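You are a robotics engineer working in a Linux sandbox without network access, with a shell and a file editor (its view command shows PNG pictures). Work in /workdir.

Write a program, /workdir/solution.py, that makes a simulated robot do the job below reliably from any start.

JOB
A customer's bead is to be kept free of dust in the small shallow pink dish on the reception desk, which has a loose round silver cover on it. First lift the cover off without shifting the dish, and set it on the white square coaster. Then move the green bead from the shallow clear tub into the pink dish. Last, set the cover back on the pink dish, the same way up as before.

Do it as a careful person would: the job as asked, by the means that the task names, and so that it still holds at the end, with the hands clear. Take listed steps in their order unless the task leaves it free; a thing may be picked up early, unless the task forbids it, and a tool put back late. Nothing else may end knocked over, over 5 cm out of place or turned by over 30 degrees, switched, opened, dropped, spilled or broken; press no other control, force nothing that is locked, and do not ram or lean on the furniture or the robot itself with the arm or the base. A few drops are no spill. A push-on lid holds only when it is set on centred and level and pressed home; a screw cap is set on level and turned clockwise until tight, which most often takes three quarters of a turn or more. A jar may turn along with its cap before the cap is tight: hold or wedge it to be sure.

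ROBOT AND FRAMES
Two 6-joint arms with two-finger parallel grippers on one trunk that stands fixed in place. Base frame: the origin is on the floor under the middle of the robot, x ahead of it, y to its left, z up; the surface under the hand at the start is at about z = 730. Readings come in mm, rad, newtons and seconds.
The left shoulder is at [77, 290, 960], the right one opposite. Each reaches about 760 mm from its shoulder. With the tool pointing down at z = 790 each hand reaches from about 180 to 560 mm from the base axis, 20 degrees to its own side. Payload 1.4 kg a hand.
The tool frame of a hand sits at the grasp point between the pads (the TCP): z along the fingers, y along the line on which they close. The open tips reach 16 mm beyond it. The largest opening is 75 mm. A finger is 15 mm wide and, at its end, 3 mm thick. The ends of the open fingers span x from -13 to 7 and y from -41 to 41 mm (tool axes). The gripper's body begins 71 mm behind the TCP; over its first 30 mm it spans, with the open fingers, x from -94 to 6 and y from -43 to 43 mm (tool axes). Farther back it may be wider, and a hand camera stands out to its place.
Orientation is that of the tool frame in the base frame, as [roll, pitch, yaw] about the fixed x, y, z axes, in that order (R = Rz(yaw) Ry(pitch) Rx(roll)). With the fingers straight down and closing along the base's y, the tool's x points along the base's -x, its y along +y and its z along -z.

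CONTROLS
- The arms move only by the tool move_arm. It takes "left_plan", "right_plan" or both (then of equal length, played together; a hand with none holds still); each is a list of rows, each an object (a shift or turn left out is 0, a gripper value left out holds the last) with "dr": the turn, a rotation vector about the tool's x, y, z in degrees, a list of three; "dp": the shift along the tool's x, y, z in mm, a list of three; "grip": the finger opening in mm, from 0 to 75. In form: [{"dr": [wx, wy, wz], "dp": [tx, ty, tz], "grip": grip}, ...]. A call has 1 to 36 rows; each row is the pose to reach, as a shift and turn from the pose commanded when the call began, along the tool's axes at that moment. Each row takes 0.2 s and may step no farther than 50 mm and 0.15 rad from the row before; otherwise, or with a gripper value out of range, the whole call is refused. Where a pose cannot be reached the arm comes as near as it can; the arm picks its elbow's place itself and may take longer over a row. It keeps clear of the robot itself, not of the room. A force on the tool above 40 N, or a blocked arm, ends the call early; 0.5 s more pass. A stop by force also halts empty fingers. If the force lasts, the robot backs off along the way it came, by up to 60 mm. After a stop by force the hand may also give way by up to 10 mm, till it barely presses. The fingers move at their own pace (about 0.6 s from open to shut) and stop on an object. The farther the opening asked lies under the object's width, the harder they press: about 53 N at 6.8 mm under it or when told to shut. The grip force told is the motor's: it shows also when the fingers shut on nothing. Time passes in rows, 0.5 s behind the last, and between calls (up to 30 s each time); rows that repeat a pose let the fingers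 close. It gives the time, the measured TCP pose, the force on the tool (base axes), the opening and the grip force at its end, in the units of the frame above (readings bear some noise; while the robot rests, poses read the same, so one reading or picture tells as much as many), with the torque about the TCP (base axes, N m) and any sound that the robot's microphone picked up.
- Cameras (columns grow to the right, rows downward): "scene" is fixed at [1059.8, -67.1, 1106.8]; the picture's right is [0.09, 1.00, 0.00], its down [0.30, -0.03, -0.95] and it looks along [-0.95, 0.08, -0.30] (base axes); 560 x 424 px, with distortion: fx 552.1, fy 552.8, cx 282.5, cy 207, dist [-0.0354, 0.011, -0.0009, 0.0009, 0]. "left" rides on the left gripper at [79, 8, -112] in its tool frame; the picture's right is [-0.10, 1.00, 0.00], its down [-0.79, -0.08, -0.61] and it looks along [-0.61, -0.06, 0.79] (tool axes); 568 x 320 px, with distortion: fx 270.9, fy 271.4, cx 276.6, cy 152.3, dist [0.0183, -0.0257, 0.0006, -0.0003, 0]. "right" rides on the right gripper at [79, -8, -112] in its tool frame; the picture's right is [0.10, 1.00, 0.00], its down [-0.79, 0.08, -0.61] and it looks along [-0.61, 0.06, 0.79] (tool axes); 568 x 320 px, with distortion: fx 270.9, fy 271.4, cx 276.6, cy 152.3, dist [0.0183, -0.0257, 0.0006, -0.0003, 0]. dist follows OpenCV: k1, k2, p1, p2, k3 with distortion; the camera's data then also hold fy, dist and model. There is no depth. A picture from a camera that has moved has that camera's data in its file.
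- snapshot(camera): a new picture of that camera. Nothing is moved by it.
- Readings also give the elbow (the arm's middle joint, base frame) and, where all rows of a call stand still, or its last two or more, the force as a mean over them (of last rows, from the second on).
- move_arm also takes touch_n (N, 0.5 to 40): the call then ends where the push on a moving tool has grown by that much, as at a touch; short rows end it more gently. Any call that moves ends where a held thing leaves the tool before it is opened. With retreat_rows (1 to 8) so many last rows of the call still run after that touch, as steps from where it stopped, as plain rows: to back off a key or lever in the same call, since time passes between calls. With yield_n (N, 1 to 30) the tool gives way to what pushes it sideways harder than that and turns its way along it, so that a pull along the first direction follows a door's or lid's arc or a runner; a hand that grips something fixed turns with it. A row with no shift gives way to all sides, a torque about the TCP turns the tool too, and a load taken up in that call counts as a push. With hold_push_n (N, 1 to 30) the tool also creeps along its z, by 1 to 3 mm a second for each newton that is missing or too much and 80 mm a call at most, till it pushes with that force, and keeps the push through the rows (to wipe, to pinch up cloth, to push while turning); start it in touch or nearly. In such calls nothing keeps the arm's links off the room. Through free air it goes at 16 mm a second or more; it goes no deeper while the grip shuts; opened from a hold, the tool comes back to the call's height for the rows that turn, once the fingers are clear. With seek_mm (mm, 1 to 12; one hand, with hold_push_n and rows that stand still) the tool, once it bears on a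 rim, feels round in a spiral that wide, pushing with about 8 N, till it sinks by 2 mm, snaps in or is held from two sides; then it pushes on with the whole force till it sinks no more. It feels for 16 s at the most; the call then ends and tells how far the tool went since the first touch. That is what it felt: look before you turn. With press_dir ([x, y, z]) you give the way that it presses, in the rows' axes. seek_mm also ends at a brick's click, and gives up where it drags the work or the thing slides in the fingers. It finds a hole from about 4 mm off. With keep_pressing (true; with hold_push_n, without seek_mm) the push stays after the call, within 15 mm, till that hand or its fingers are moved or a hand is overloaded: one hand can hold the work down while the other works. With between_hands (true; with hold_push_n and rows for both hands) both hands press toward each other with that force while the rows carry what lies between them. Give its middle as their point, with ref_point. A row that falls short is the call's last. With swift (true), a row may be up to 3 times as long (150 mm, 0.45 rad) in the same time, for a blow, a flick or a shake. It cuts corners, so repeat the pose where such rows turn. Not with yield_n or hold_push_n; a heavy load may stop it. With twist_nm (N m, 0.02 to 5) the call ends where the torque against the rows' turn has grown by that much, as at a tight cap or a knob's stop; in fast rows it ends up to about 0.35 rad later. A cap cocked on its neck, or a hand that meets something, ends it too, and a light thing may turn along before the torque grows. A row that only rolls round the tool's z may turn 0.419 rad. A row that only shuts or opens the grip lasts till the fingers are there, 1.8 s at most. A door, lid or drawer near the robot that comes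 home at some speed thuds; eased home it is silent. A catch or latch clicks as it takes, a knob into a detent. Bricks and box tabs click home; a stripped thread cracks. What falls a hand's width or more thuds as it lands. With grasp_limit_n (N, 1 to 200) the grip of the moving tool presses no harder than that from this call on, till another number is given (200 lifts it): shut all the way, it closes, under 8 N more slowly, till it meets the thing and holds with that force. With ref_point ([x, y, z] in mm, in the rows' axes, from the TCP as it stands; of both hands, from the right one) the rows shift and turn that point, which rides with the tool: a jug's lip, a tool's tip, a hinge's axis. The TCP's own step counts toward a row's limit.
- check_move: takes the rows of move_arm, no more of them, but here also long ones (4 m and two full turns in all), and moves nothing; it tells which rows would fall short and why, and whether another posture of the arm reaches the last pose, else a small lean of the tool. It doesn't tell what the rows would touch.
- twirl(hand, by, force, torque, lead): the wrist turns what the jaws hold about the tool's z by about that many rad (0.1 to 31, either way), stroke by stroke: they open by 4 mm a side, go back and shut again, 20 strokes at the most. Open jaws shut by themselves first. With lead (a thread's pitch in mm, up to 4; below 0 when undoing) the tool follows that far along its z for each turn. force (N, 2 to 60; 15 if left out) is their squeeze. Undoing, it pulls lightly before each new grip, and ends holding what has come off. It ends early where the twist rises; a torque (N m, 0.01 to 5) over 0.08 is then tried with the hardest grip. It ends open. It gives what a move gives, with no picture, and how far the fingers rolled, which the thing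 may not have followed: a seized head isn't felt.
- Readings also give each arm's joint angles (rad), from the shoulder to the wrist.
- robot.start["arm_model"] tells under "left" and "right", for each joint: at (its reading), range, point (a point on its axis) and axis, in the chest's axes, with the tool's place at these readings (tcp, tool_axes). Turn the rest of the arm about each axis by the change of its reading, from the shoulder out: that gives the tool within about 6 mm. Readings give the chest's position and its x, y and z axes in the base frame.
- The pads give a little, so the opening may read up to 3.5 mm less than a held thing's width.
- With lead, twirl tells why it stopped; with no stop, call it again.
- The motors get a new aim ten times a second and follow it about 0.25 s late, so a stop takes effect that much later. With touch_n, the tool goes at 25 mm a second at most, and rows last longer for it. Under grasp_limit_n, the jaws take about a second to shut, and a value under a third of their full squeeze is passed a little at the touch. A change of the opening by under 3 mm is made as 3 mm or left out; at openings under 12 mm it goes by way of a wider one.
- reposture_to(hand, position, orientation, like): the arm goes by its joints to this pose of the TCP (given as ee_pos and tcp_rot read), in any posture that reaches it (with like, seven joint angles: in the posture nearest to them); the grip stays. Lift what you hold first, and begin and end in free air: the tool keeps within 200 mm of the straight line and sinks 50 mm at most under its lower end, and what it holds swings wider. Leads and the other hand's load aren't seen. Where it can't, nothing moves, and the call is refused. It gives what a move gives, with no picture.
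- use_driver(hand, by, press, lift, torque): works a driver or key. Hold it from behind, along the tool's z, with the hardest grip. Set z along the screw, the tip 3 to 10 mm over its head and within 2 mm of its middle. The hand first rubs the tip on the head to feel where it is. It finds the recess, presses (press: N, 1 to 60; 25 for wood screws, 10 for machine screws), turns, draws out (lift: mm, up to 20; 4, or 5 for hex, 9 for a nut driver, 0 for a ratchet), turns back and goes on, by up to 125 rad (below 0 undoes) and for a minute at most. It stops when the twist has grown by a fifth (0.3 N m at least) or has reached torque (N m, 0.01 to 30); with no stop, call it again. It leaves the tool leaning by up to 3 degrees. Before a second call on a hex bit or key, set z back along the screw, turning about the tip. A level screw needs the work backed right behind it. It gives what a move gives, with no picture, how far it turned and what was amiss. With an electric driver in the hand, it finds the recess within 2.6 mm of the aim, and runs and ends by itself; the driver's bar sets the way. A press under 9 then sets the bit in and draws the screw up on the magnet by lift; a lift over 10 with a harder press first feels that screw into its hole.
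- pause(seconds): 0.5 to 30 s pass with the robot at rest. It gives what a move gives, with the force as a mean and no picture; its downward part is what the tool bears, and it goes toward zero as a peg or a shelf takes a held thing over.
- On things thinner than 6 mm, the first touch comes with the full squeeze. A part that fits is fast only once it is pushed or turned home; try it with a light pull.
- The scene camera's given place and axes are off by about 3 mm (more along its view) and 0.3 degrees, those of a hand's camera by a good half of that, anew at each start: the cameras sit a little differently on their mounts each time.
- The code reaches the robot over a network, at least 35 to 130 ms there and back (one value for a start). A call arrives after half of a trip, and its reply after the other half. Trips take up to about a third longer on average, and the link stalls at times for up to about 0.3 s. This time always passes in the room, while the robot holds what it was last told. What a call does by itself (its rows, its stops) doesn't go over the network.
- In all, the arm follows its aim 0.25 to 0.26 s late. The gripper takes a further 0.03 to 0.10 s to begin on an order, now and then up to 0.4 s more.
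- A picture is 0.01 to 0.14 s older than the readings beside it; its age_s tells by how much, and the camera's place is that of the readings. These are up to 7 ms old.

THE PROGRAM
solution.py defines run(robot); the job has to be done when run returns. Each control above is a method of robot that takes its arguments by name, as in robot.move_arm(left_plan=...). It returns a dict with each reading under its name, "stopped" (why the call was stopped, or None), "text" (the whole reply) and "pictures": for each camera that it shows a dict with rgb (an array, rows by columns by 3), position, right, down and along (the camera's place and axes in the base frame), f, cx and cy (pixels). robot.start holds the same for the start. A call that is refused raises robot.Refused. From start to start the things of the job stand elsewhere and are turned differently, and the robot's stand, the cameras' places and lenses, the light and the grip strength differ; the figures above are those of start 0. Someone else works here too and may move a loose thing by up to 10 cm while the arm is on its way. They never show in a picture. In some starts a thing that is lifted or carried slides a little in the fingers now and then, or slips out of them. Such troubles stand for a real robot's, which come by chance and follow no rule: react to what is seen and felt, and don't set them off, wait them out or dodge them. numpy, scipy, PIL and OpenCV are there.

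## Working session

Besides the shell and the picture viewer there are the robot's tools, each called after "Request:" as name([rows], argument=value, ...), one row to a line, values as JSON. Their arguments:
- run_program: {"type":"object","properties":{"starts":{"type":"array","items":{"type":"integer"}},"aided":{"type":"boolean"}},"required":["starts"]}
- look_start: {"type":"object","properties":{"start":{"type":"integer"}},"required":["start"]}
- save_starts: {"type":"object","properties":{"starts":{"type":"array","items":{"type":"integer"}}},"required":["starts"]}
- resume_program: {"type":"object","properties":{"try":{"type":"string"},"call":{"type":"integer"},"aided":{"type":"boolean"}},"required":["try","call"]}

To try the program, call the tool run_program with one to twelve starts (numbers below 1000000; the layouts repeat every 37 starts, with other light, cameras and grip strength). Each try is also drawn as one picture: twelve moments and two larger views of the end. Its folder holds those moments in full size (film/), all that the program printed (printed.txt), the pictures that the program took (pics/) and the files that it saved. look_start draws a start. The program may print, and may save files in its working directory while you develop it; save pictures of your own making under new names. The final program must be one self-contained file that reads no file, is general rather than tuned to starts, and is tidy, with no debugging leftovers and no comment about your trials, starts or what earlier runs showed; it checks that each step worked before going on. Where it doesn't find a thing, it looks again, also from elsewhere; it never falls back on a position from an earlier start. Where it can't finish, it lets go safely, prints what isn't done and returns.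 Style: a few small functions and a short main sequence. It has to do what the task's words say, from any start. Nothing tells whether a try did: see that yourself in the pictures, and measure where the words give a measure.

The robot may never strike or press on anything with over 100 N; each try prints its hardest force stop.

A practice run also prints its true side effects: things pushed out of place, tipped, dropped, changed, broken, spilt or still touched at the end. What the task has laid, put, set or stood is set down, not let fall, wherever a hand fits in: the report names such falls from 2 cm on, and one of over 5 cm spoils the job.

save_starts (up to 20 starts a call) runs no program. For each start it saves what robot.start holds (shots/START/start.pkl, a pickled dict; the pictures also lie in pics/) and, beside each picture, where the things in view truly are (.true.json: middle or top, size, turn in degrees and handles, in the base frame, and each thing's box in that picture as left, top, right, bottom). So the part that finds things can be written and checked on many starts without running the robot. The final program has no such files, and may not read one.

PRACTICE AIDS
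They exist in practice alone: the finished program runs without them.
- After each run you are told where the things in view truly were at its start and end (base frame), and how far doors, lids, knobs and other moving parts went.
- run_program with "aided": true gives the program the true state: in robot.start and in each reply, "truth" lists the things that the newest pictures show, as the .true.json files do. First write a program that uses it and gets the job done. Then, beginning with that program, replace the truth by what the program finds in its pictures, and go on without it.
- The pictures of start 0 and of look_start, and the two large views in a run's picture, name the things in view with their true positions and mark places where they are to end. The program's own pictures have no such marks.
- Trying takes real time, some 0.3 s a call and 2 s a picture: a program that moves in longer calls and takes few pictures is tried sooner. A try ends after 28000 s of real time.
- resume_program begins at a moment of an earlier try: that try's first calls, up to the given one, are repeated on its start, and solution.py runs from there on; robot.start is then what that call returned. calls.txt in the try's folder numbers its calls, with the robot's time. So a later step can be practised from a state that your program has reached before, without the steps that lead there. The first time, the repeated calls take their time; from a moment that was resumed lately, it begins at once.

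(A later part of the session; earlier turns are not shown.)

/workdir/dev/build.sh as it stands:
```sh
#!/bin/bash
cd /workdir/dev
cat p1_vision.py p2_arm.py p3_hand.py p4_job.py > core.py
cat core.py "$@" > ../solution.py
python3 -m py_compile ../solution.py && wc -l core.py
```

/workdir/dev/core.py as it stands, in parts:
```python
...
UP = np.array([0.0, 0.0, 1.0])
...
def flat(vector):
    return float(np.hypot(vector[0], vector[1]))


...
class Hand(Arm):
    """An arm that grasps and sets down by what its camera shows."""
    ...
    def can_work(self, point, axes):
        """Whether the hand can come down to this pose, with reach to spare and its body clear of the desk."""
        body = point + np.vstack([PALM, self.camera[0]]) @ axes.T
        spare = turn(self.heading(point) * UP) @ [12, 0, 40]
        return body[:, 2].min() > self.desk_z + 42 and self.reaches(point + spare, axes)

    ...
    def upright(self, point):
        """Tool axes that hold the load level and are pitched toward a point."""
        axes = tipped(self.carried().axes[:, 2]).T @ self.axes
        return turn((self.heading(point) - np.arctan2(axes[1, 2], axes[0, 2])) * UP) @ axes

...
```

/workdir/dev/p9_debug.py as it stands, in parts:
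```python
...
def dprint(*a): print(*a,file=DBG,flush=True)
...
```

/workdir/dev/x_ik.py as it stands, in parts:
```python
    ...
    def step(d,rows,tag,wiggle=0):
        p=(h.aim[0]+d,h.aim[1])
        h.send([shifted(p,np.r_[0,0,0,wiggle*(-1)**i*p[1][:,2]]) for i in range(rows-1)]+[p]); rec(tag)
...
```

Request:
run_program(starts=[320,321,322,323,324,325,326,327,328,329,330,331], aided=true)

```text
start 320: the program ran to its end; ended at 162 s after 88 calls; force stops 0; side effects: none; picture: runs/019_start320/film.png
truly, at the start (base frame, mm): plug middle [450.0, -10.0, 766.0], turned -90.0 degrees; blank coaster middle [329.0, 81.0, 732.0], turned 102.0 degrees; letter bead middle [490.0, -180.0, 742.0], turned -90.0 degrees; resin mould middle [450.0, -10.0, 741.0], turned -90.0 degrees; price stand middle [520.0, -323.0, 880.0], turned -178.0 degrees; lidded tub middle [494.0, -184.0, 749.0], turned -90.0 degrees; lid middle [659.0, -234.0, 993.0], turned -90.0 degrees; water bottle middle [659.0, -234.0, 864.0], turned -90.0 degrees; mobile phone middle [686.0, -83.0, 734.0], turned 10.0 degrees; drink flask lid middle [712.0, 207.0, 878.0], turned -90.0 degrees; craft case lid middle [498.0, 469.0, 791.0], turned to -0.0 degrees (shut 0.0, open 115.0)
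truly, at the end (base frame, mm): plug middle [449.0, -10.0, 766.0], turned -89.0 degrees; blank coaster middle [329.0, 81.0, 732.0], turned 102.0 degrees; resin mould middle [450.0, -10.0, 741.0], turned -90.0 degrees; price stand middle [520.0, -323.0, 880.0], turned -178.0 degrees; lidded tub middle [494.0, -184.0, 749.0], turned -90.0 degrees; craft case lid middle [498.0, 469.0, 791.0], turned to -0.0 degrees (shut 0.0, open 115.0); craft case middle [498.0, 469.0, 755.0], turned -58.0 degrees; lid middle [659.0, -234.0, 993.0], turned -90.0 degrees; water bottle middle [659.0, -234.0, 864.0], turned -90.0 degrees; drink flask lid middle [712.0, 207.0, 878.0], turned -90.0 degrees
truly, parts that move: craft case lid turns from 0 (shut) to 115 (open) degrees: -0 at the start, -0 to -0 on the way, -0 at the end
Done: the bead lies in the dish and the cover is back on it.

start 321: the program ran to its end; ended at 172 s after 88 calls; force stops 0; side effects: none; picture: runs/019_start321/film.png
truly, at the start (base frame, mm): plug middle [450.0, -10.0, 766.0], turned -90.0 degrees; blank coaster middle [336.0, 87.0, 732.0], turned 138.0 degrees; letter bead middle [490.0, -180.0, 742.0], turned -90.0 degrees; resin mould middle [450.0, -10.0, 741.0], turned -90.0 degrees; price stand middle [520.0, -323.0, 880.0], turned -178.0 degrees; lidded tub middle [494.0, -184.0, 749.0], turned -90.0 degrees; block frame middle [350.0, -487.0, 1120.0], turned -98.0 degrees; water bottle middle [659.0, -234.0, 864.0], turned -90.0 degrees; craft case lid middle [498.0, 469.0, 791.0], turned to -0.0 degrees (shut 0.0, open 115.0); drink flask lid middle [712.0, 207.0, 878.0], turned -90.0 degrees
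truly, at the end (base frame, mm): plug middle [452.0, -10.0, 766.0], turned -94.0 degrees; blank coaster middle [336.0, 87.0, 732.0], turned 138.0 degrees; resin mould middle [450.0, -10.0, 741.0], turned -90.0 degrees; price stand middle [520.0, -323.0, 880.0], turned -178.0 degrees; lidded tub middle [494.0, -184.0, 749.0], turned -90.0 degrees; block frame middle [350.0, -487.0, 1120.0], turned -98.0 degrees; craft case lid middle [498.0, 469.0, 791.0], turned to -0.0 degrees (shut 0.0, open 115.0); craft case middle [498.0, 469.0, 755.0], turned -58.0 degrees; water bottle middle [659.0, -234.0, 864.0], turned -90.0 degrees; drink flask lid middle [712.0, 207.0, 878.0], turned -90.0 degrees
truly, parts that move: craft case lid turns from 0 (shut) to 115 (open) degrees: -0 at the start, -0 to -0 on the way, -0 at the end
Done: the bead lies in the dish and the cover is back on it.

start 322: the program ran to its end; ended at 256 s after 135 calls; force stops 0; side effects: none; picture: runs/019_start322/film.png
truly, at the start (base frame, mm): plug middle [450.0, -10.0, 766.0], turned -90.0 degrees; blank coaster middle [518.0, 154.0, 732.0], turned -4.0 degrees; letter bead middle [490.0, -180.0, 742.0], turned -90.0 degrees; resin mould middle [450.0, -10.0, 741.0], turned -90.0 degrees; lidded tub middle [494.0, -184.0, 749.0], turned -90.0 degrees; price stand middle [520.0, -323.0, 880.0], turned -178.0 degrees; lid middle [659.0, -234.0, 993.0], turned -90.0 degrees; water bottle middle [659.0, -234.0, 864.0], turned -90.0 degrees; block frame middle [350.0, -487.0, 1120.0], turned -98.0 degrees; mobile phone middle [686.0, -83.0, 734.0], turned 10.0 degrees; drink flask lid middle [712.0, 207.0, 878.0], turned -90.0 degrees; drink flask middle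 [712.0, 207.0, 793.0], turned -90.0 degrees; craft case lid middle [498.0, 469.0, 791.0], turned to -0.0 degrees (shut 0.0, open 115.0)
truly, at the end (base frame, mm): plug middle [450.0, -10.0, 766.0], turned -75.0 degrees; blank coaster middle [518.0, 154.0, 732.0], turned -4.0 degrees; letter bead middle [451.0, -8.0, 742.0], turned -58.0 degrees; resin mould middle [450.0, -10.0, 741.0], turned -90.0 degrees; price stand middle [520.0, -323.0, 880.0], turned -178.0 degrees; lidded tub middle [494.0, -184.0, 749.0], turned -90.0 degrees; block frame middle [350.0, -487.0, 1120.0], turned -98.0 degrees; craft case lid middle [498.0, 469.0, 791.0], turned to -0.0 degrees (shut 0.0, open 115.0); craft case middle [498.0, 469.0, 755.0], turned -58.0 degrees; lid middle [659.0, -234.0, 993.0], turned -90.0 degrees; water bottle middle [659.0, -234.0, 864.0], turned -90.0 degrees; drink flask lid middle [712.0, 207.0, 878.0], turned -90.0 degrees
truly, parts that move: craft case lid turns from 0 (shut) to 115 (open) degrees: -0 at the start, -0 to -0 on the way, -0 at the end
While setting the cover back on the dish: the left arm was stopped (stopped in row 11 (left hand): the held thing left the tool; the commanded pose is now the measured one).
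Done: the bead lies in the dish and the cover is back on it.

start 323: the program ran to its end; ended at 172 s after 92 calls; force stops 0; side effects: none; picture: runs/019_start323/film.png
truly, at the start (base frame, mm): plug middle [450.0, -60.0, 766.0], turned -90.0 degrees; blank coaster middle [552.0, -16.0, 732.0], turned 171.0 degrees; letter bead middle [490.0, -230.0, 742.0], turned -90.0 degrees; resin mould middle [450.0, -60.0, 741.0], turned -90.0 degrees; price stand middle [520.0, -373.0, 880.0], turned -178.0 degrees; lidded tub middle [494.0, -233.0, 749.0], turned -90.0 degrees; block frame middle [350.0, -536.0, 1120.0], turned -98.0 degrees; lid middle [659.0, -284.0, 993.0], turned -90.0 degrees; water bottle middle [659.0, -284.0, 864.0], turned -90.0 degrees
truly, at the end (base frame, mm): plug middle [451.0, -60.0, 766.0], turned -96.0 degrees; blank coaster middle [552.0, -16.0, 732.0], turned 171.0 degrees; letter bead middle [451.0, -61.0, 742.0], turned -60.0 degrees; resin mould middle [450.0, -60.0, 741.0], turned -90.0 degrees; price stand middle [520.0, -373.0, 880.0], turned -178.0 degrees; lidded tub middle [494.0, -233.0, 749.0], turned -90.0 degrees; craft case lid middle [498.0, 420.0, 791.0], turned to -0.0 degrees (shut 0.0, open 115.0); craft case middle [498.0, 420.0, 755.0], turned -58.0 degrees; block frame middle [350.0, -536.0, 1120.0], turned -98.0 degrees; lid middle [659.0, -284.0, 993.0], turned -90.0 degrees; water bottle middle [659.0, -284.0, 864.0], turned -90.0 degrees; drink flask lid middle [712.0, 158.0, 878.0], turned -90.0 degrees
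truly, parts that move: craft case lid turns from 0 (shut) to 115 (open) degrees: -0 at the start, -0 to -0 on the way, -0 at the end
Done: the bead lies in the dish and the cover is back on it.

start 324: the program ran to its end; ended at 190 s after 98 calls; force stops 0; side effects: none; picture: runs/019_start324/film.png
truly, at the start (base frame, mm): plug middle [450.0, -60.0, 766.0], turned -90.0 degrees; blank coaster middle [407.0, 101.0, 732.0], turned -116.0 degrees; letter bead middle [490.0, -230.0, 742.0], turned -90.0 degrees; resin mould middle [450.0, -60.0, 741.0], turned -90.0 degrees; lidded tub middle [494.0, -234.0, 749.0], turned -90.0 degrees; price stand middle [520.0, -373.0, 880.0], turned -178.0 degrees; lid middle [659.0, -284.0, 993.0], turned -90.0 degrees; water bottle middle [659.0, -284.0, 864.0], turned -90.0 degrees
truly, at the end (base frame, mm): plug middle [451.0, -60.0, 766.0], turned -93.0 degrees; blank coaster middle [407.0, 101.0, 732.0], turned -116.0 degrees; resin mould middle [450.0, -60.0, 741.0], turned -90.0 degrees; price stand middle [520.0, -373.0, 880.0], turned -178.0 degrees; lidded tub middle [494.0, -234.0, 749.0], turned -90.0 degrees; craft case lid middle [498.0, 419.0, 791.0], turned to -0.0 degrees (shut 0.0, open 115.0); craft case middle [498.0, 419.0, 755.0], turned -58.0 degrees; lid middle [659.0, -284.0, 993.0], turned -90.0 degrees; water bottle middle [659.0, -284.0, 864.0], turned -90.0 degrees; drink flask lid middle [712.0, 157.0, 878.0], turned -90.0 degrees
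truly, parts that move: craft case lid turns from 0 (shut) to 115 (open) degrees: -0 at the start, -0 to -0 on the way, -0 at the end
Done: the bead lies in the dish and the cover is back on it.

start 325: the program ran to its end; ended at 170 s after 90 calls; force stops 0; side effects: none; picture: runs/019_start325/film.png
truly, at the start (base frame, mm): plug middle [450.0, -10.0, 766.0], turned -90.0 degrees; blank coaster middle [356.0, 178.0, 732.0], turned -112.0 degrees; letter bead middle [490.0, -180.0, 742.0], turned -90.0 degrees; resin mould middle [450.0, -10.0, 741.0], turned -90.0 degrees; lidded tub middle [494.0, -184.0, 749.0], turned -90.0 degrees; price stand middle [520.0, -323.0, 880.0], turned -178.0 degrees; lid middle [659.0, -234.0, 993.0], turned -90.0 degrees; water bottle middle [659.0, -234.0, 864.0], turned -90.0 degrees; drink flask lid middle [712.0, 207.0, 878.0], turned -90.0 degrees; craft case lid middle [498.0, 469.0, 791.0], turned to -0.0 degrees (shut 0.0, open 115.0); mobile phone middle [686.0, -83.0, 734.0], turned 10.0 degrees
truly, at the end (base frame, mm): plug middle [451.0, -11.0, 766.0], turned -92.0 degrees; blank coaster middle [356.0, 178.0, 732.0], turned -112.0 degrees; resin mould middle [450.0, -10.0, 741.0], turned -90.0 degrees; price stand middle [520.0, -323.0, 880.0], turned -178.0 degrees; lidded tub middle [494.0, -184.0, 749.0], turned -90.0 degrees; craft case lid middle [498.0, 469.0, 791.0], turned to -0.0 degrees (shut 0.0, open 115.0); craft case middle [498.0, 469.0, 755.0], turned -58.0 degrees; lid middle [659.0, -234.0, 993.0], turned -90.0 degrees; water bottle middle [659.0, -234.0, 864.0], turned -90.0 degrees; drink flask lid middle [712.0, 207.0, 878.0], turned -90.0 degrees
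truly, parts that move: craft case lid turns from 0 (shut) to 115 (open) degrees: -0 at the start, -0 to -0 on the way, -0 at the end
Done: the bead lies in the dish and the cover is back on it.

start 326: the program ran to its end; ended at 178 s after 96 calls; force stops 0; side effects: none; picture: runs/019_start326/film.png
truly, at the start (base frame, mm): plug middle [450.0, -60.0, 766.0], turned -90.0 degrees; blank coaster middle [485.0, 66.0, 732.0], turned 172.0 degrees; letter bead middle [490.0, -230.0, 742.0], turned -90.0 degrees; resin mould middle [450.0, -60.0, 741.0], turned -90.0 degrees; lidded tub middle [494.0, -234.0, 749.0], turned -90.0 degrees; price stand middle [520.0, -373.0, 880.0], turned -178.0 degrees; craft case lid middle [498.0, 419.0, 791.0], turned to -0.0 degrees (shut 0.0, open 115.0); lid middle [659.0, -284.0, 993.0], turned -90.0 degrees; drink flask lid middle [712.0, 157.0, 878.0], turned -90.0 degrees; craft case middle [498.0, 419.0, 755.0], turned -58.0 degrees; water bottle middle [659.0, -284.0, 864.0], turned -90.0 degrees; block frame middle [350.0, -537.0, 1120.0], turned -98.0 degrees; drink flask middle [712.0, 157.0, 793.0], turned -90.0 degrees
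truly, at the end (base frame, mm): plug middle [450.0, -60.0, 766.0], turned -92.0 degrees; blank coaster middle [485.0, 66.0, 732.0], turned 172.0 degrees; resin mould middle [450.0, -60.0, 741.0], turned -90.0 degrees; price stand middle [520.0, -373.0, 880.0], turned -178.0 degrees; lidded tub middle [494.0, -234.0, 749.0], turned -90.0 degrees; craft case lid middle [498.0, 419.0, 791.0], turned to -0.0 degrees (shut 0.0, open 115.0); craft case middle [498.0, 419.0, 755.0], turned -58.0 degrees; block frame middle [350.0, -537.0, 1120.0], turned -98.0 degrees; lid middle [659.0, -284.0, 993.0], turned -90.0 degrees; water bottle middle [659.0, -284.0, 864.0], turned -90.0 degrees; drink flask lid middle [712.0, 157.0, 878.0], turned -90.0 degrees
truly, parts that move: craft case lid turns from 0 (shut) to 115 (open) degrees: -0 at the start, -0 to -0 on the way, -0 at the end
Done: the bead lies in the dish and the cover is back on it.

start 327: the program ran to its end; ended at 181 s after 93 calls; force stops 0; side effects: none; picture: runs/019_start327/film.png
truly, at the start (base frame, mm): plug middle [450.0, -10.0, 766.0], turned -90.0 degrees; blank coaster middle [332.0, 188.0, 732.0], turned -179.0 degrees; letter bead middle [490.0, -180.0, 742.0], turned -90.0 degrees; resin mould middle [450.0, -10.0, 741.0], turned -90.0 degrees; lidded tub middle [494.0, -184.0, 749.0], turned -90.0 degrees; price stand middle [520.0, -323.0, 880.0], turned -178.0 degrees; lid middle [659.0, -234.0, 993.0], turned -90.0 degrees; water bottle middle [659.0, -234.0, 864.0], turned -90.0 degrees; mobile phone middle [686.0, -83.0, 734.0], turned 10.0 degrees; drink flask lid middle [712.0, 207.0, 878.0], turned -90.0 degrees; craft case lid middle [498.0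, 469.0, 791.0], turned to -0.0 degrees (shut 0.0, open 115.0)
truly, at the end (base frame, mm): plug middle [450.0, -10.0, 766.0], turned -81.0 degrees; blank coaster middle [332.0, 188.0, 732.0], turned -179.0 degrees; resin mould middle [450.0, -10.0, 741.0], turned -90.0 degrees; price stand middle [520.0, -323.0, 880.0], turned -178.0 degrees; lidded tub middle [494.0, -184.0, 749.0], turned -90.0 degrees; craft case lid middle [498.0, 469.0, 791.0], turned to -0.0 degrees (shut 0.0, open 115.0); craft case middle [498.0, 469.0, 755.0], turned -58.0 degrees; lid middle [659.0, -234.0, 993.0], turned -90.0 degrees; water bottle middle [659.0, -234.0, 864.0], turned -90.0 degrees
truly, parts that move: craft case lid turns from 0 (shut) to 115 (open) degrees: -0 at the start, -0 to -0 on the way, -0 at the end
Done: the bead lies in the dish and the cover is back on it.

start 328: the program ran to its end; ended at 168 s after 89 calls; force stops 0; side effects: none; picture: runs/019_start328/film.png
truly, at the start (base frame, mm): plug middle [450.0, -60.0, 766.0], turned -90.0 degrees; blank coaster middle [324.0, 55.0, 732.0], turned -6.0 degrees; letter bead middle [490.0, -230.0, 742.0], turned -90.0 degrees; resin mould middle [450.0, -60.0, 741.0], turned -90.0 degrees; price stand middle [520.0, -373.0, 880.0], turned -178.0 degrees; lidded tub middle [494.0, -234.0, 749.0], turned -90.0 degrees; lid middle [659.0, -284.0, 993.0], turned -90.0 degrees; block frame middle [350.0, -537.0, 1120.0], turned -98.0 degrees; water bottle middle [659.0, -284.0, 864.0], turned -90.0 degrees; mobile phone middle [686.0, -133.0, 734.0], turned 10.0 degrees
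truly, at the end (base frame, mm): plug middle [450.0, -59.0, 766.0], turned -103.0 degrees; blank coaster middle [324.0, 55.0, 732.0], turned -6.0 degrees; letter bead middle [448.0, -61.0, 742.0], turned -64.0 degrees; resin mould middle [450.0, -60.0, 741.0], turned -90.0 degrees; price stand middle [520.0, -373.0, 880.0], turned -178.0 degrees; lidded tub middle [494.0, -234.0, 749.0], turned -90.0 degrees; craft case lid middle [498.0, 419.0, 791.0], turned to -0.0 degrees (shut 0.0, open 115.0); craft case middle [498.0, 419.0, 755.0], turned -58.0 degrees; block frame middle [350.0, -537.0, 1120.0], turned -98.0 degrees; lid middle [659.0, -284.0, 993.0], turned -90.0 degrees; water bottle middle [659.0, -284.0, 864.0], turned -90.0 degrees
truly, parts that move: craft case lid turns from 0 (shut) to 115 (open) degrees: -0 at the start, -0 to -0 on the way, -0 at the end
Done: the bead lies in the dish and the cover is back on it.

start 329: the program ran to its end; ended at 175 s after 93 calls; force stops 0; side effects: none; picture: runs/019_start329/film.png
truly, at the start (base frame, mm): plug middle [450.0, -10.0, 766.0], turned -90.0 degrees; blank coaster middle [362.0, 138.0, 732.0], turned 92.0 degrees; letter bead middle [490.0, -180.0, 742.0], turned -90.0 degrees; resin mould middle [450.0, -10.0, 741.0], turned -90.0 degrees; lidded tub middle [494.0, -184.0, 749.0], turned -90.0 degrees; price stand middle [520.0, -323.0, 880.0], turned -178.0 degrees; water bottle middle [659.0, -234.0, 864.0], turned -90.0 degrees; block frame middle [350.0, -487.0, 1120.0], turned -98.0 degrees; drink flask lid middle [712.0, 207.0, 878.0], turned -90.0 degrees; drink flask middle [712.0, 207.0, 793.0], turned -90.0 degrees
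truly, at the end (base frame, mm): plug middle [449.0, -9.0, 766.0], turned -91.0 degrees; blank coaster middle [362.0, 138.0, 732.0], turned 92.0 degrees; resin mould middle [450.0, -10.0, 741.0], turned -90.0 degrees; price stand middle [520.0, -323.0, 880.0], turned -178.0 degrees; lidded tub middle [494.0, -184.0, 749.0], turned -90.0 degrees; block frame middle [350.0, -487.0, 1120.0], turned -98.0 degrees; craft case lid middle [498.0, 469.0, 791.0], turned to -0.0 degrees (shut 0.0, open 115.0); craft case middle [498.0, 469.0, 755.0], turned -58.0 degrees; water bottle middle [659.0, -234.0, 864.0], turned -90.0 degrees; drink flask lid middle [712.0, 207.0, 878.0], turned -90.0 degrees
truly, parts that move: craft case lid turns from 0 (shut) to 115 (open) degrees: -0 at the start, -0 to -0 on the way, -0 at the end
Done: the bead lies in the dish and the cover is back on it.

start 330: the program ran to its end; ended at 189 s after 98 calls; force stops 0; side effects: none; picture: runs/019_start330/film.png
truly, at the start (base frame, mm): plug middle [450.0, -60.0, 766.0], turned -90.0 degrees; blank coaster middle [387.0, 124.0, 732.0], turned 126.0 degrees; letter bead middle [490.0, -230.0, 742.0], turned -90.0 degrees; resin mould middle [450.0, -60.0, 741.0], turned -90.0 degrees; lidded tub middle [494.0, -234.0, 749.0], turned -90.0 degrees; price stand middle [520.0, -373.0, 880.0], turned -178.0 degrees; lid middle [659.0, -284.0, 993.0], turned -90.0 degrees; drink flask lid middle [712.0, 157.0, 878.0], turned -90.0 degrees; craft case lid middle [498.0, 419.0, 791.0], turned to -0.0 degrees (shut 0.0, open 115.0); water bottle middle [659.0, -284.0, 864.0], turned -90.0 degrees; drink flask middle [712.0, 157.0, 793.0], turned -90.0 degrees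; craft case middle [498.0, 419.0, 755.0], turned -58.0 degrees
truly, at the end (base frame, mm): plug middle [451.0, -60.0, 766.0], turned -82.0 degrees; blank coaster middle [387.0, 124.0, 732.0], turned 126.0 degrees; resin mould middle [450.0, -60.0, 741.0], turned -89.0 degrees; price stand middle [520.0, -373.0, 880.0], turned -178.0 degrees; lidded tub middle [494.0, -234.0, 749.0], turned -90.0 degrees; craft case lid middle [498.0, 419.0, 791.0], turned to -0.0 degrees (shut 0.0, open 115.0); craft case middle [498.0, 419.0, 755.0], turned -58.0 degrees; lid middle [659.0, -284.0, 993.0], turned -90.0 degrees; water bottle middle [659.0, -284.0, 864.0], turned -90.0 degrees
truly, parts that move: craft case lid turns from 0 (shut) to 115 (open) degrees: -0 at the start, -0 to -0 on the way, -0 at the end
Done: the bead lies in the dish and the cover is back on it.

start 331: the program ran to its end; ended at 168 s after 85 calls; force stops 0; side effects: none; picture: runs/019_start331/film.png
truly, at the start (base frame, mm): plug middle [450.0, -10.0, 766.0], turned -90.0 degrees; blank coaster middle [334.0, 103.0, 732.0], turned -63.0 degrees; letter bead middle [490.0, -180.0, 742.0], turned -90.0 degrees; resin mould middle [450.0, -10.0, 741.0], turned -90.0 degrees; lidded tub middle [494.0, -184.0, 749.0], turned -90.0 degrees; price stand middle [520.0, -323.0, 880.0], turned -178.0 degrees; lid middle [659.0, -234.0, 993.0], turned -90.0 degrees; water bottle middle [659.0, -234.0, 864.0], turned -90.0 degrees; drink flask lid middle [712.0, 207.0, 878.0], turned -90.0 degrees; craft case lid middle [498.0, 469.0, 791.0], turned to -0.0 degrees (shut 0.0, open 115.0)
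truly, at the end (base frame, mm): plug middle [450.0, -11.0, 766.0], turned -88.0 degrees; blank coaster middle [334.0, 103.0, 732.0], turned -63.0 degrees; resin mould middle [450.0, -11.0, 741.0], turned -90.0 degrees; price stand middle [520.0, -323.0, 880.0], turned -178.0 degrees; lidded tub middle [494.0, -184.0, 749.0], turned -90.0 degrees; craft case lid middle [498.0, 469.0, 791.0], turned to -0.0 degrees (shut 0.0, open 115.0); craft case middle [498.0, 469.0, 755.0], turned -58.0 degrees; lid middle [659.0, -234.0, 993.0], turned -90.0 degrees; water bottle middle [659.0, -234.0, 864.0], turned -90.0 degrees; drink flask lid middle [712.0, 207.0, 878.0], turned -90.0 degrees
truly, parts that move: craft case lid turns from 0 (shut) to 115 (open) degrees: -0 at the start, -0 to -0 on the way, -0 at the end
Done: the bead lies in the dish and the cover is back on it.
```

```bash
cd /workdir/runs/019_start322 && grep -n -B25 -A40 "REPLY" debug.txt | cut -c1-260; cat printed.txt; ls
```

```text
108-  #59 rise [410.1 -34.2 829. ] 74.9
109-STEP moving the bead into the dish True
110-  #61 snapshot scene
111-    dish: [446.7 -21.3 728.1] spin [ 0.  -0.  25.7] lean [ 0.3 -0.1] m1.00 s1.00  err [ -3.3 -11.3  -1.9]
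112-  #62 snapshot scene
113-    cover: [516.9 150.6 732.7] spin [ 0.4 -0.  19.6] lean [ 0.1 -0.1] m0.77 s0.82  err [-1.1 -3.4 -1.3]
114-  plan left pitch 18 z [ 2.9 -0.9 -9.5] y [3.1 9.5 0.1]
115-  #64 snapshot left
116-    dish: [450.6 -13.5 730.2] spin [-0.  0. -0.] lean [-0.3  0.4] m1.00 s1.00  err [ 0.6 -3.5  0.2]
117-    holds_bead True
118-    cover: none (r24)
119-    covers False
120-  #66 snapshot left
121-    cover: [516.8 153.2 733.9] spin [ 0.8 -0.9  4.2] lean [-0.2  0.1] m0.75 s0.96  err [-1.2 -0.8 -0.1]
122-  plan left pitch 19 z [ 3.1 -0.8 -9.5] y [3.1 9.5 0.2]
123-  #67 grip 40 -> 40.3 [471.  166.7 828.1]
124-     creep [-0.4  0.1 -0.1]
125-  #68 settle miss [ 0.4 -1.1 -0.1]
126-  #69 snapshot left
127-    cover: [518.9 153.4 733.5] spin [ 0.5 -0.7  4.3] lean [-0.5  0.3] m0.77 s0.96 handle-pinch [  3.   -0.3 -34.4] err [ 0.9 -0.6 -0.5]
128-  #70 settle miss [0.2 0.2 0.5]
129-  #71 snapshot left
130-    cover: [518.9 152.3 733.5] spin [ 0.3 -0.3  4.5] lean [-0.5  0.3] m0.71 s0.73 handle-pinch [ 0.4 -0.8  0.6] err [ 0.9 -1.7 -0.5]
131-  #72 grip 0 -> 19.8 [518.3 153.  752.2]
132-     creep [-0.1  0.1 -0.2]
133:   REPLY t: 138.2 ; left_ee_pos: [513.9, 155.5, 787.4] ; left_tcp_rot: [3.13, 0.319, 2.834] ; left_wrist_force: [0.5, -0.2, 0.9] ; left_torque: [0.0, -0.01, -0.02] ; left_opening: 0.0 ; left_grasp_force: 30.3 ; left_joint angles: [0.312, 0.831, 0.0, 1.426,
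134->>> While setting the cover back on the dish: the left arm was stopped (stopped in row 11 (left hand): the held thing left the tool; the commanded pose is now the measured one).
135-  #74 grip 0 -> 0.0 [518.7 154.1 778.5]
136-     creep [0. 0. 0.]
137-  #75 grip 40 -> 40.0 [518.7 154.1 778.5]
138-     creep [ 0. -0.  0.]
139-  #76 rise [518.7 154.1 805.5] 40.0
140-  #76 rise [518.7 154.1 805.5] 40.0
141-  #77 rise [ 290.3 -249.3  931.1] 74.9
142-STEP setting the cover back on the dish False
143-  #78 snapshot scene
144-    coaster: [516.7 150.8 728.4] spin [-0.  -0.  -3.8] lean [ 0.  -0.1] m1.00 s1.00  err [-1.3 -3.2 -1.6]
145-  #79 snapshot scene
146-    cover: [517.6 151.5 732.7] spin [ 0.3 -0.1 17.8] lean [ 0.1 -0.1] m0.70 s0.81  err [-0.4 -3.5 -1.3]
147-  plan left pitch 18 z [ 3.  -0.9 -9.5] y [3.1 9.5 0.1]
148-  #82 snapshot left
149-    coaster: [517.9 153.3 729.9] spin [ 0.  -0.  -4.3] lean [-0.3 -0.1] m1.00 s1.00  err [-0.1 -0.7 -0.1]
150-    cover: [519.5 153.6 733.3] spin [ 0.3  0.8 16.5] lean [-0.4  0.5] m0.75 s0.92  err [ 1.5 -1.4 -0.7]
151-    coaster: [517.9 153.3 729.9] spin [ 0.  -0.  -4.3] lean [-0.3 -0.1] m1.00 s1.00  err [-0.1 -0.7 -0.1]
152-    covers True
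153-  #82 rise [471.5 166.4 827.5] 75.0
154-  #83 rise [ 290.3 -249.3  931.1] 74.9
155-STEP setting the cover on the coaster True
156-  #84 snapshot scene
157-    dish: [447.5 -19.4 728.4] spin [ 0.  -0.  13.9] lean [ 0.2 -0.1] m1.00 s1.00  err [-2.5 -9.4 -1.6]
158-  #85 snapshot scene
159-    bead: none (r60)
160-    bead: none (r60)
161-  #87 snapshot left
162-    bead: [451.   -9.2 733.6] spin [ 0. -0. 45.] lean [-0.1  0. ] m0.75 s1.00  err [ 0.  -1.2 -0.4]
163-  plan right pitch 18 z [ 2.2  2.2 -9.5] y [-7.1  7.1  0. ]
164-  #90 snapshot right
165-    dish: [450.4  -4.8 730.8] spin [ 0.  -0.  -2.1] lean [1.8 0.1] m1.00 s1.00  err [0.4 5.2 0.8]
166-    dish: [450.4  -4.8 730.8] spin [ 0.  -0.  -2.1] lean [1.8 0.1] m1.00 s1.00  err [0.4 5.2 0.8]
167-    holds_bead True
168-  #90 rise [290.2 249.1 930.3] 75.0
169-  #90 rise [407.4 -47.5 829.2] 74.9
170-STEP moving the bead into the dish True
171-  #92 snapshot scene
172-    dish: [447.5 -19.3 728.2] spin [ 0.   0.  22.3] lean [ 0.2 -0.1] m1.00 s1.00  err [-2.5 -9.3 -1.8]
173-  #93 snapshot scene
While setting the cover back on the dish: the left arm was stopped (stopped in row 11 (left hand): the held thing left the tool; the commanded pose is now the measured one).
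Done: the bead lies in the dish and the cover is back on it.
calls.txt
debug.txt
film
film.png
log.pkl
moves.pkl
pics
printed.txt
solution.py
```

View /workdir/runs/019_start322/film.png

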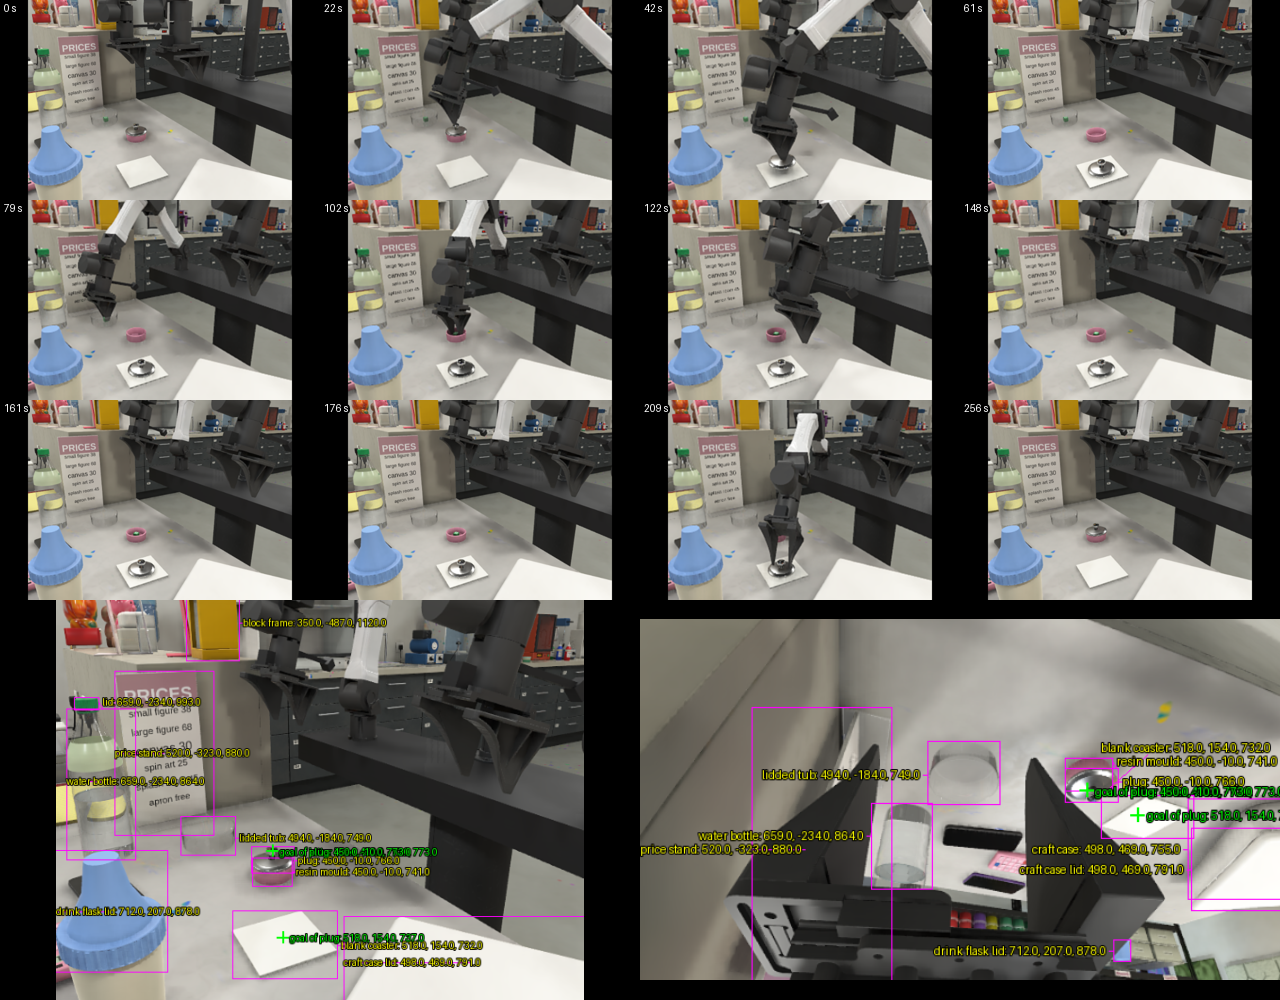

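```bash
cd /workdir/dev && cat > x_stale.py <<'EOF'


# ---------------------------------------------------------------- development: stale base position
_set_on=Hand.set_on
SEEN=set()
def stale_set_on(hand,base,step):
    if step.words not in SEEN:
        SEEN.add(step.words)
        rng=np.random.default_rng(int(abs(base.foot.sum())*1000)%2**31)
        for _ in range(200):
            a=rng.uniform(0,2*np.pi); d=rng.uniform(25,100); p=base.foot+d*np.array([np.cos(a),np.sin(a),0])
            others=[TRUTH[n] for n in('tub','dish') if n!=base.shape.name]
            if all(flat(p-o[:3])>95 for o in others) and 300<p[0]<540 and -170<p[1]<230 and hand.can_work(p+24*UP,hand.upright(p)): break
        else: p=base.foot
        dprint('STALE',step.words,p-base.foot)
        base=replace(base,foot=p)
    return _set_on(hand,base,step)
Hand.set_on=stale_set_on
EOF
./build.sh p9_debug.py x_stale.py
```

```text
803 core.py
```

Request:
run_program(starts=[0,3,6,11,17,22,28,33], aided=true)

```text
start 0: the program ran to its end; ended at 195 s after 106 calls; force stops 0; side effects: none; picture: runs/020_start0/film.png
truly, at the start (base frame, mm): plug middle [450.0, -10.0, 766.0], turned -90.0 degrees; blank coaster middle [391.0, 181.0, 732.0], turned 66.0 degrees; letter bead middle [490.0, -180.0, 742.0], turned -90.0 degrees; resin mould middle [450.0, -10.0, 741.0], turned -90.0 degrees; lidded tub middle [494.0, -184.0, 749.0], turned -90.0 degrees; price stand middle [520.0, -323.0, 880.0], turned -178.0 degrees; lid middle [659.0, -234.0, 993.0], turned -90.0 degrees; water bottle middle [659.0, -234.0, 864.0], turned -90.0 degrees; drink flask lid middle [712.0, 207.0, 878.0], turned -90.0 degrees; mobile phone middle [686.0, -83.0, 734.0],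 turned 10.0 degrees; craft case lid middle [498.0, 469.0, 791.0], turned to -0.0 degrees (shut 0.0, open 115.0)
truly, at the end (base frame, mm): plug middle [452.0, -11.0, 766.0], turned -87.0 degrees; blank coaster middle [391.0, 181.0, 732.0], turned 66.0 degrees; resin mould middle [450.0, -10.0, 741.0], turned -90.0 degrees; price stand middle [520.0, -323.0, 880.0], turned -178.0 degrees; lidded tub middle [494.0, -184.0, 749.0], turned -90.0 degrees; craft case lid middle [498.0, 469.0, 791.0], turned to -0.0 degrees (shut 0.0, open 115.0); craft case middle [498.0, 469.0, 755.0], turned -58.0 degrees; lid middle [659.0, -234.0, 993.0], turned -90.0 degrees; water bottle middle [659.0, -234.0, 864.0], turned -90.0 degrees; drink flask lid middle [712.0, 207.0, 878.0], turned -90.0 degrees
truly, parts that move: craft case lid turns from 0 (shut) to 115 (open) degrees: -0 at the start, -0 to -0 on the way, -0 at the end
Done: the bead lies in the dish and the cover is back on it.

start 3: the program ran to its end; ended at 205 s after 102 calls; force stops 0; side effects: none; picture: runs/020_start3/film.png
truly, at the start (base frame, mm): plug middle [500.0, -10.0, 766.0], turned -90.0 degrees; blank coaster middle [552.0, 128.0, 732.0], turned -152.0 degrees; letter bead middle [540.0, -180.0, 742.0], turned -90.0 degrees; resin mould middle [500.0, -10.0, 741.0], turned -90.0 degrees; lidded tub middle [544.0, -184.0, 749.0], turned -90.0 degrees; price stand middle [570.0, -323.0, 880.0], turned -178.0 degrees; block frame middle [400.0, -487.0, 1120.0], turned -98.0 degrees; lid middle [709.0, -234.0, 993.0], turned -90.0 degrees; water bottle middle [709.0, -234.0, 864.0], turned -90.0 degrees
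truly, at the end (base frame, mm): plug middle [500.0, -11.0, 766.0], turned -83.0 degrees; blank coaster middle [552.0, 128.0, 732.0], turned -152.0 degrees; resin mould middle [500.0, -10.0, 741.0], turned -90.0 degrees; price stand middle [570.0, -323.0, 880.0], turned -178.0 degrees; block frame middle [400.0, -487.0, 1120.0], turned -98.0 degrees; lidded tub middle [544.0, -184.0, 749.0], turned -90.0 degrees; craft case lid middle [548.0, 469.0, 791.0], turned to -0.0 degrees (shut 0.0, open 115.0); craft case middle [548.0, 469.0, 755.0], turned -58.0 degrees; lid middle [709.0, -234.0, 993.0], turned -90.0 degrees; water bottle middle [709.0, -234.0, 864.0], turned -90.0 degrees
truly, parts that move: craft case lid turns from 0 (shut) to 115 (open) degrees: -0 at the start, -0 to -0 on the way, -0 at the end
Done: the bead lies in the dish and the cover is back on it.

start 6: the program ran to its end; ended at 188 s after 97 calls; force stops 0; side effects: none; picture: runs/020_start6/film.png
truly, at the start (base frame, mm): plug middle [450.0, -10.0, 766.0], turned -90.0 degrees; blank coaster middle [500.0, 122.0, 732.0], turned 61.0 degrees; letter bead middle [490.0, -180.0, 742.0], turned -90.0 degrees; resin mould middle [450.0, -10.0, 741.0], turned -90.0 degrees; lidded tub middle [494.0, -184.0, 749.0], turned -90.0 degrees; price stand middle [520.0, -323.0, 880.0], turned -178.0 degrees; lid middle [659.0, -234.0, 993.0], turned -90.0 degrees; water bottle middle [659.0, -234.0, 864.0], turned -90.0 degrees; block frame middle [350.0, -487.0, 1120.0], turned -98.0 degrees; mobile phone middle [686.0, -83.0, 734.0], turned 10.0 degrees; drink flask lid middle [712.0, 207.0, 878.0], turned -90.0 degrees; craft case lid middle [498.0, 469.0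, 791.0], turned to -0.0 degrees (shut 0.0, open 115.0)
truly, at the end (base frame, mm): plug middle [450.0, -10.0, 766.0], turned -83.0 degrees; blank coaster middle [500.0, 122.0, 732.0], turned 61.0 degrees; resin mould middle [450.0, -10.0, 741.0], turned -90.0 degrees; price stand middle [520.0, -323.0, 880.0], turned -178.0 degrees; lidded tub middle [494.0, -184.0, 749.0], turned -90.0 degrees; block frame middle [350.0, -487.0, 1120.0], turned -98.0 degrees; craft case lid middle [498.0, 469.0, 791.0], turned to -0.0 degrees (shut 0.0, open 115.0); craft case middle [498.0, 469.0, 755.0], turned -58.0 degrees; lid middle [659.0, -234.0, 993.0], turned -90.0 degrees; water bottle middle [659.0, -234.0, 864.0], turned -90.0 degrees; drink flask lid middle [712.0, 207.0, 878.0], turned -90.0 degrees
truly, parts that move: craft case lid turns from 0 (shut) to 115 (open) degrees: -0 at the start, -0 to -0 on the way, -0 at the end
Done: the bead lies in the dish and the cover is back on it.

start 11: the program ran to its end; ended at 199 s after 101 calls; force stops 0; side effects: none; picture: runs/020_start11/film.png
truly, at the start (base frame, mm): plug middle [500.0, 40.0, 766.0], turned -90.0 degrees; blank coaster middle [482.0, 237.0, 732.0], turned -31.0 degrees; letter bead middle [540.0, -130.0, 742.0], turned -90.0 degrees; resin mould middle [500.0, 40.0, 741.0], turned -90.0 degrees; lidded tub middle [544.0, -134.0, 749.0], turned -90.0 degrees; price stand middle [570.0, -273.0, 880.0], turned -178.0 degrees; block frame middle [400.0, -437.0, 1120.0], turned -98.0 degrees; craft case lid middle [548.0, 519.0, 791.0], turned to -0.0 degrees (shut 0.0, open 115.0); drink flask lid middle [762.0, 257.0, 878.0], turned -90.0 degrees; craft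 case middle [548.0, 519.0, 755.0], turned -58.0 degrees; drink flask middle [762.0, 257.0, 793.0], turned -90.0 degrees
truly, at the end (base frame, mm): plug middle [500.0, 40.0, 766.0], turned -84.0 degrees; blank coaster middle [482.0, 237.0, 732.0], turned -31.0 degrees; resin mould middle [500.0, 40.0, 741.0], turned -90.0 degrees; block frame middle [400.0, -437.0, 1120.0], turned -98.0 degrees; price stand middle [570.0, -273.0, 880.0], turned -178.0 degrees; lidded tub middle [544.0, -134.0, 749.0], turned -90.0 degrees; craft case lid middle [548.0, 519.0, 791.0], turned to -0.0 degrees (shut 0.0, open 115.0); craft case middle [548.0, 519.0, 755.0], turned -58.0 degrees; water bottle middle [709.0, -184.0, 864.0], turned -90.0 degrees
truly, parts that move: craft case lid turns from 0 (shut) to 115 (open) degrees: -0 at the start, -0 to -0 on the way, -0 at the end
Done: the bead lies in the dish and the cover is back on it.

start 17: the program ran to its end; ended at 200 s after 104 calls; force stops 0; side effects: none; picture: runs/020_start17/film.png
truly, at the start (base frame, mm): plug middle [450.0, -10.0, 766.0], turned -90.0 degrees; blank coaster middle [543.0, 171.0, 732.0], turned -100.0 degrees; letter bead middle [490.0, -180.0, 742.0], turned -90.0 degrees; resin mould middle [450.0, -10.0, 741.0], turned -90.0 degrees; price stand middle [520.0, -323.0, 880.0], turned -178.0 degrees; lidded tub middle [494.0, -184.0, 749.0], turned -90.0 degrees; lid middle [659.0, -234.0, 993.0], turned -90.0 degrees; water bottle middle [659.0, -234.0, 864.0], turned -90.0 degrees; drink flask lid middle [712.0, 207.0, 878.0], turned -90.0 degrees; craft case lid middle [498.0, 469.0, 791.0], turned to -0.0 degrees (shut 0.0, open 115.0); drink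 flask middle [712.0, 207.0, 793.0], turned -90.0 degrees; craft case middle [498.0, 469.0, 755.0], turned -58.0 degrees; mobile phone middle [686.0, -83.0, 734.0], turned 10.0 degrees
truly, at the end (base frame, mm): plug middle [450.0, -9.0, 766.0], turned -107.0 degrees; blank coaster middle [543.0, 171.0, 732.0], turned -100.0 degrees; resin mould middle [450.0, -10.0, 741.0], turned -90.0 degrees; price stand middle [520.0, -323.0, 880.0], turned -178.0 degrees; lidded tub middle [494.0, -184.0, 749.0], turned -90.0 degrees; craft case lid middle [498.0, 469.0, 791.0], turned to -0.0 degrees (shut 0.0, open 115.0); craft case middle [498.0, 469.0, 755.0], turned -58.0 degrees; lid middle [659.0, -234.0, 993.0], turned -90.0 degrees; water bottle middle [659.0, -234.0, 864.0], turned -90.0 degrees; drink flask lid middle [712.0, 207.0, 878.0], turned -90.0 degrees
truly, parts that move: craft case lid turns from 0 (shut) to 115 (open) degrees: -0 at the start, -0 to -0 on the way, -0 at the end
Done: the bead lies in the dish and the cover is back on it.

start 22: the program ran to its end; ended at 210 s after 111 calls; force stops 0; side effects: none; picture: runs/020_start22/film.png
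truly, at the start (base frame, mm): plug middle [500.0, -10.0, 766.0], turned -90.0 degrees; blank coaster middle [578.0, 130.0, 732.0], turned -31.0 degrees; letter bead middle [540.0, -180.0, 742.0], turned -90.0 degrees; resin mould middle [500.0, -10.0, 741.0], turned -90.0 degrees; price stand middle [570.0, -323.0, 880.0], turned -178.0 degrees; lidded tub middle [544.0, -184.0, 749.0], turned -90.0 degrees; block frame middle [400.0, -487.0, 1120.0], turned -98.0 degrees; lid middle [709.0, -234.0, 993.0], turned -90.0 degrees; water bottle middle [709.0, -234.0, 864.0], turned -90.0 degrees; mobile phone middle [736.0, -83.0, 734.0], turned 10.0 degrees
truly, at the end (base frame, mm): plug middle [501.0, -11.0, 766.0], turned -107.0 degrees; blank coaster middle [578.0, 130.0, 732.0], turned -31.0 degrees; resin mould middle [500.0, -10.0, 741.0], turned -90.0 degrees; price stand middle [570.0, -323.0, 880.0], turned -178.0 degrees; block frame middle [400.0, -487.0, 1120.0], turned -98.0 degrees; lidded tub middle [544.0, -184.0, 749.0], turned -90.0 degrees; craft case lid middle [548.0, 469.0, 791.0], turned to -0.0 degrees (shut 0.0, open 115.0); craft case middle [548.0, 469.0, 755.0], turned -58.0 degrees; lid middle [709.0, -234.0, 993.0], turned -90.0 degrees; water bottle middle [709.0, -234.0, 864.0], turned -90.0 degrees
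truly, parts that move: craft case lid turns from 0 (shut) to 115 (open) degrees: -0 at the start, -0 to -0 on the way, -0 at the end
Done: the bead lies in the dish and the cover is back on it.

start 28: the program ran to its end; ended at 185 s after 94 calls; force stops 0; side effects: none; picture: runs/020_start28/film.png
truly, at the start (base frame, mm): plug middle [450.0, -60.0, 766.0], turned -90.0 degrees; blank coaster middle [407.0, 101.0, 732.0], turned -116.0 degrees; letter bead middle [490.0, -230.0, 742.0], turned -90.0 degrees; resin mould middle [450.0, -60.0, 741.0], turned -90.0 degrees; lidded tub middle [494.0, -234.0, 749.0], turned -90.0 degrees; price stand middle [520.0, -373.0, 880.0], turned -178.0 degrees; lid middle [659.0, -284.0, 993.0], turned -90.0 degrees; block frame middle [350.0, -537.0, 1120.0], turned -98.0 degrees; craft case lid middle [498.0, 419.0, 791.0], turned to -0.0 degrees (shut 0.0, open 115.0); drink flask lid middle [712.0, 157.0, 878.0], turned -90.0 degrees; water bottle middle [659.0, -284.0, 864.0], turned -90.0 degrees; craft case middle [498.0, 419.0, 755.0], turned -58.0 degrees; drink flask middle [712.0, 157.0, 793.0], turned -90.0 degrees
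truly, at the end (base frame, mm): plug middle [451.0, -61.0, 766.0], turned -89.0 degrees; blank coaster middle [407.0, 101.0, 732.0], turned -116.0 degrees; resin mould middle [450.0, -60.0, 741.0], turned -90.0 degrees; price stand middle [520.0, -373.0, 880.0], turned -178.0 degrees; lidded tub middle [494.0, -234.0, 749.0], turned -90.0 degrees; craft case lid middle [498.0, 419.0, 791.0], turned to -0.0 degrees (shut 0.0, open 115.0); craft case middle [498.0, 419.0, 755.0], turned -58.0 degrees; block frame middle [350.0, -537.0, 1120.0], turned -98.0 degrees; lid middle [659.0, -284.0, 993.0], turned -90.0 degrees; water bottle middle [659.0, -284.0, 864.0], turned -90.0 degrees; drink flask lid middle [712.0, 157.0, 878.0], turned -90.0 degrees
truly, parts that move: craft case lid turns from 0 (shut) to 115 (open) degrees: -0 at the start, -0 to -0 on the way, -0 at the end
Done: the bead lies in the dish and the cover is back on it.

start 33: the program ran to its end; ended at 218 s after 123 calls; force stops 0; side effects: none; picture: runs/020_start33/film.png
truly, at the start (base frame, mm): plug middle [450.0, -10.0, 766.0], turned -90.0 degrees; blank coaster middle [362.0, 138.0, 732.0], turned 92.0 degrees; letter bead middle [490.0, -180.0, 742.0], turned -90.0 degrees; resin mould middle [450.0, -10.0, 741.0], turned -90.0 degrees; lidded tub middle [494.0, -184.0, 749.0], turned -90.0 degrees; price stand middle [520.0, -323.0, 880.0], turned -178.0 degrees; drink flask lid middle [712.0, 207.0, 878.0], turned -90.0 degrees; craft case lid middle [498.0, 469.0, 791.0], turned to -0.0 degrees (shut 0.0, open 115.0); lid middle [659.0, -234.0, 993.0], turned -90.0 degrees; drink flask middle [712.0, 207.0, 793.0], turned -90.0 degrees;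 block frame middle [350.0, -487.0, 1120.0], turned -98.0 degrees; water bottle middle [659.0, -234.0, 864.0], turned -90.0 degrees; craft case middle [498.0, 469.0, 755.0], turned -58.0 degrees; mobile phone middle [686.0, -83.0, 734.0], turned 10.0 degrees
truly, at the end (base frame, mm): plug middle [450.0, -11.0, 766.0], turned -102.0 degrees; blank coaster middle [362.0, 138.0, 732.0], turned 92.0 degrees; resin mould middle [450.0, -10.0, 741.0], turned -90.0 degrees; price stand middle [520.0, -323.0, 880.0], turned -178.0 degrees; lidded tub middle [494.0, -184.0, 749.0], turned -90.0 degrees; block frame middle [350.0, -487.0, 1120.0], turned -98.0 degrees; craft case lid middle [498.0, 469.0, 791.0], turned to -0.0 degrees (shut 0.0, open 115.0); craft case middle [498.0, 469.0, 755.0], turned -58.0 degrees; lid middle [659.0, -234.0, 993.0], turned -90.0 degrees; water bottle middle [659.0, -234.0, 864.0], turned -90.0 degrees; drink flask lid middle [712.0, 207.0, 878.0], turned -90.0 degrees
truly, parts that move: craft case lid turns from 0 (shut) to 115 (open) degrees: -0 at the start, -0 to -0 on the way, -0 at the end
Done: the bead lies in the dish and the cover is back on it.
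```

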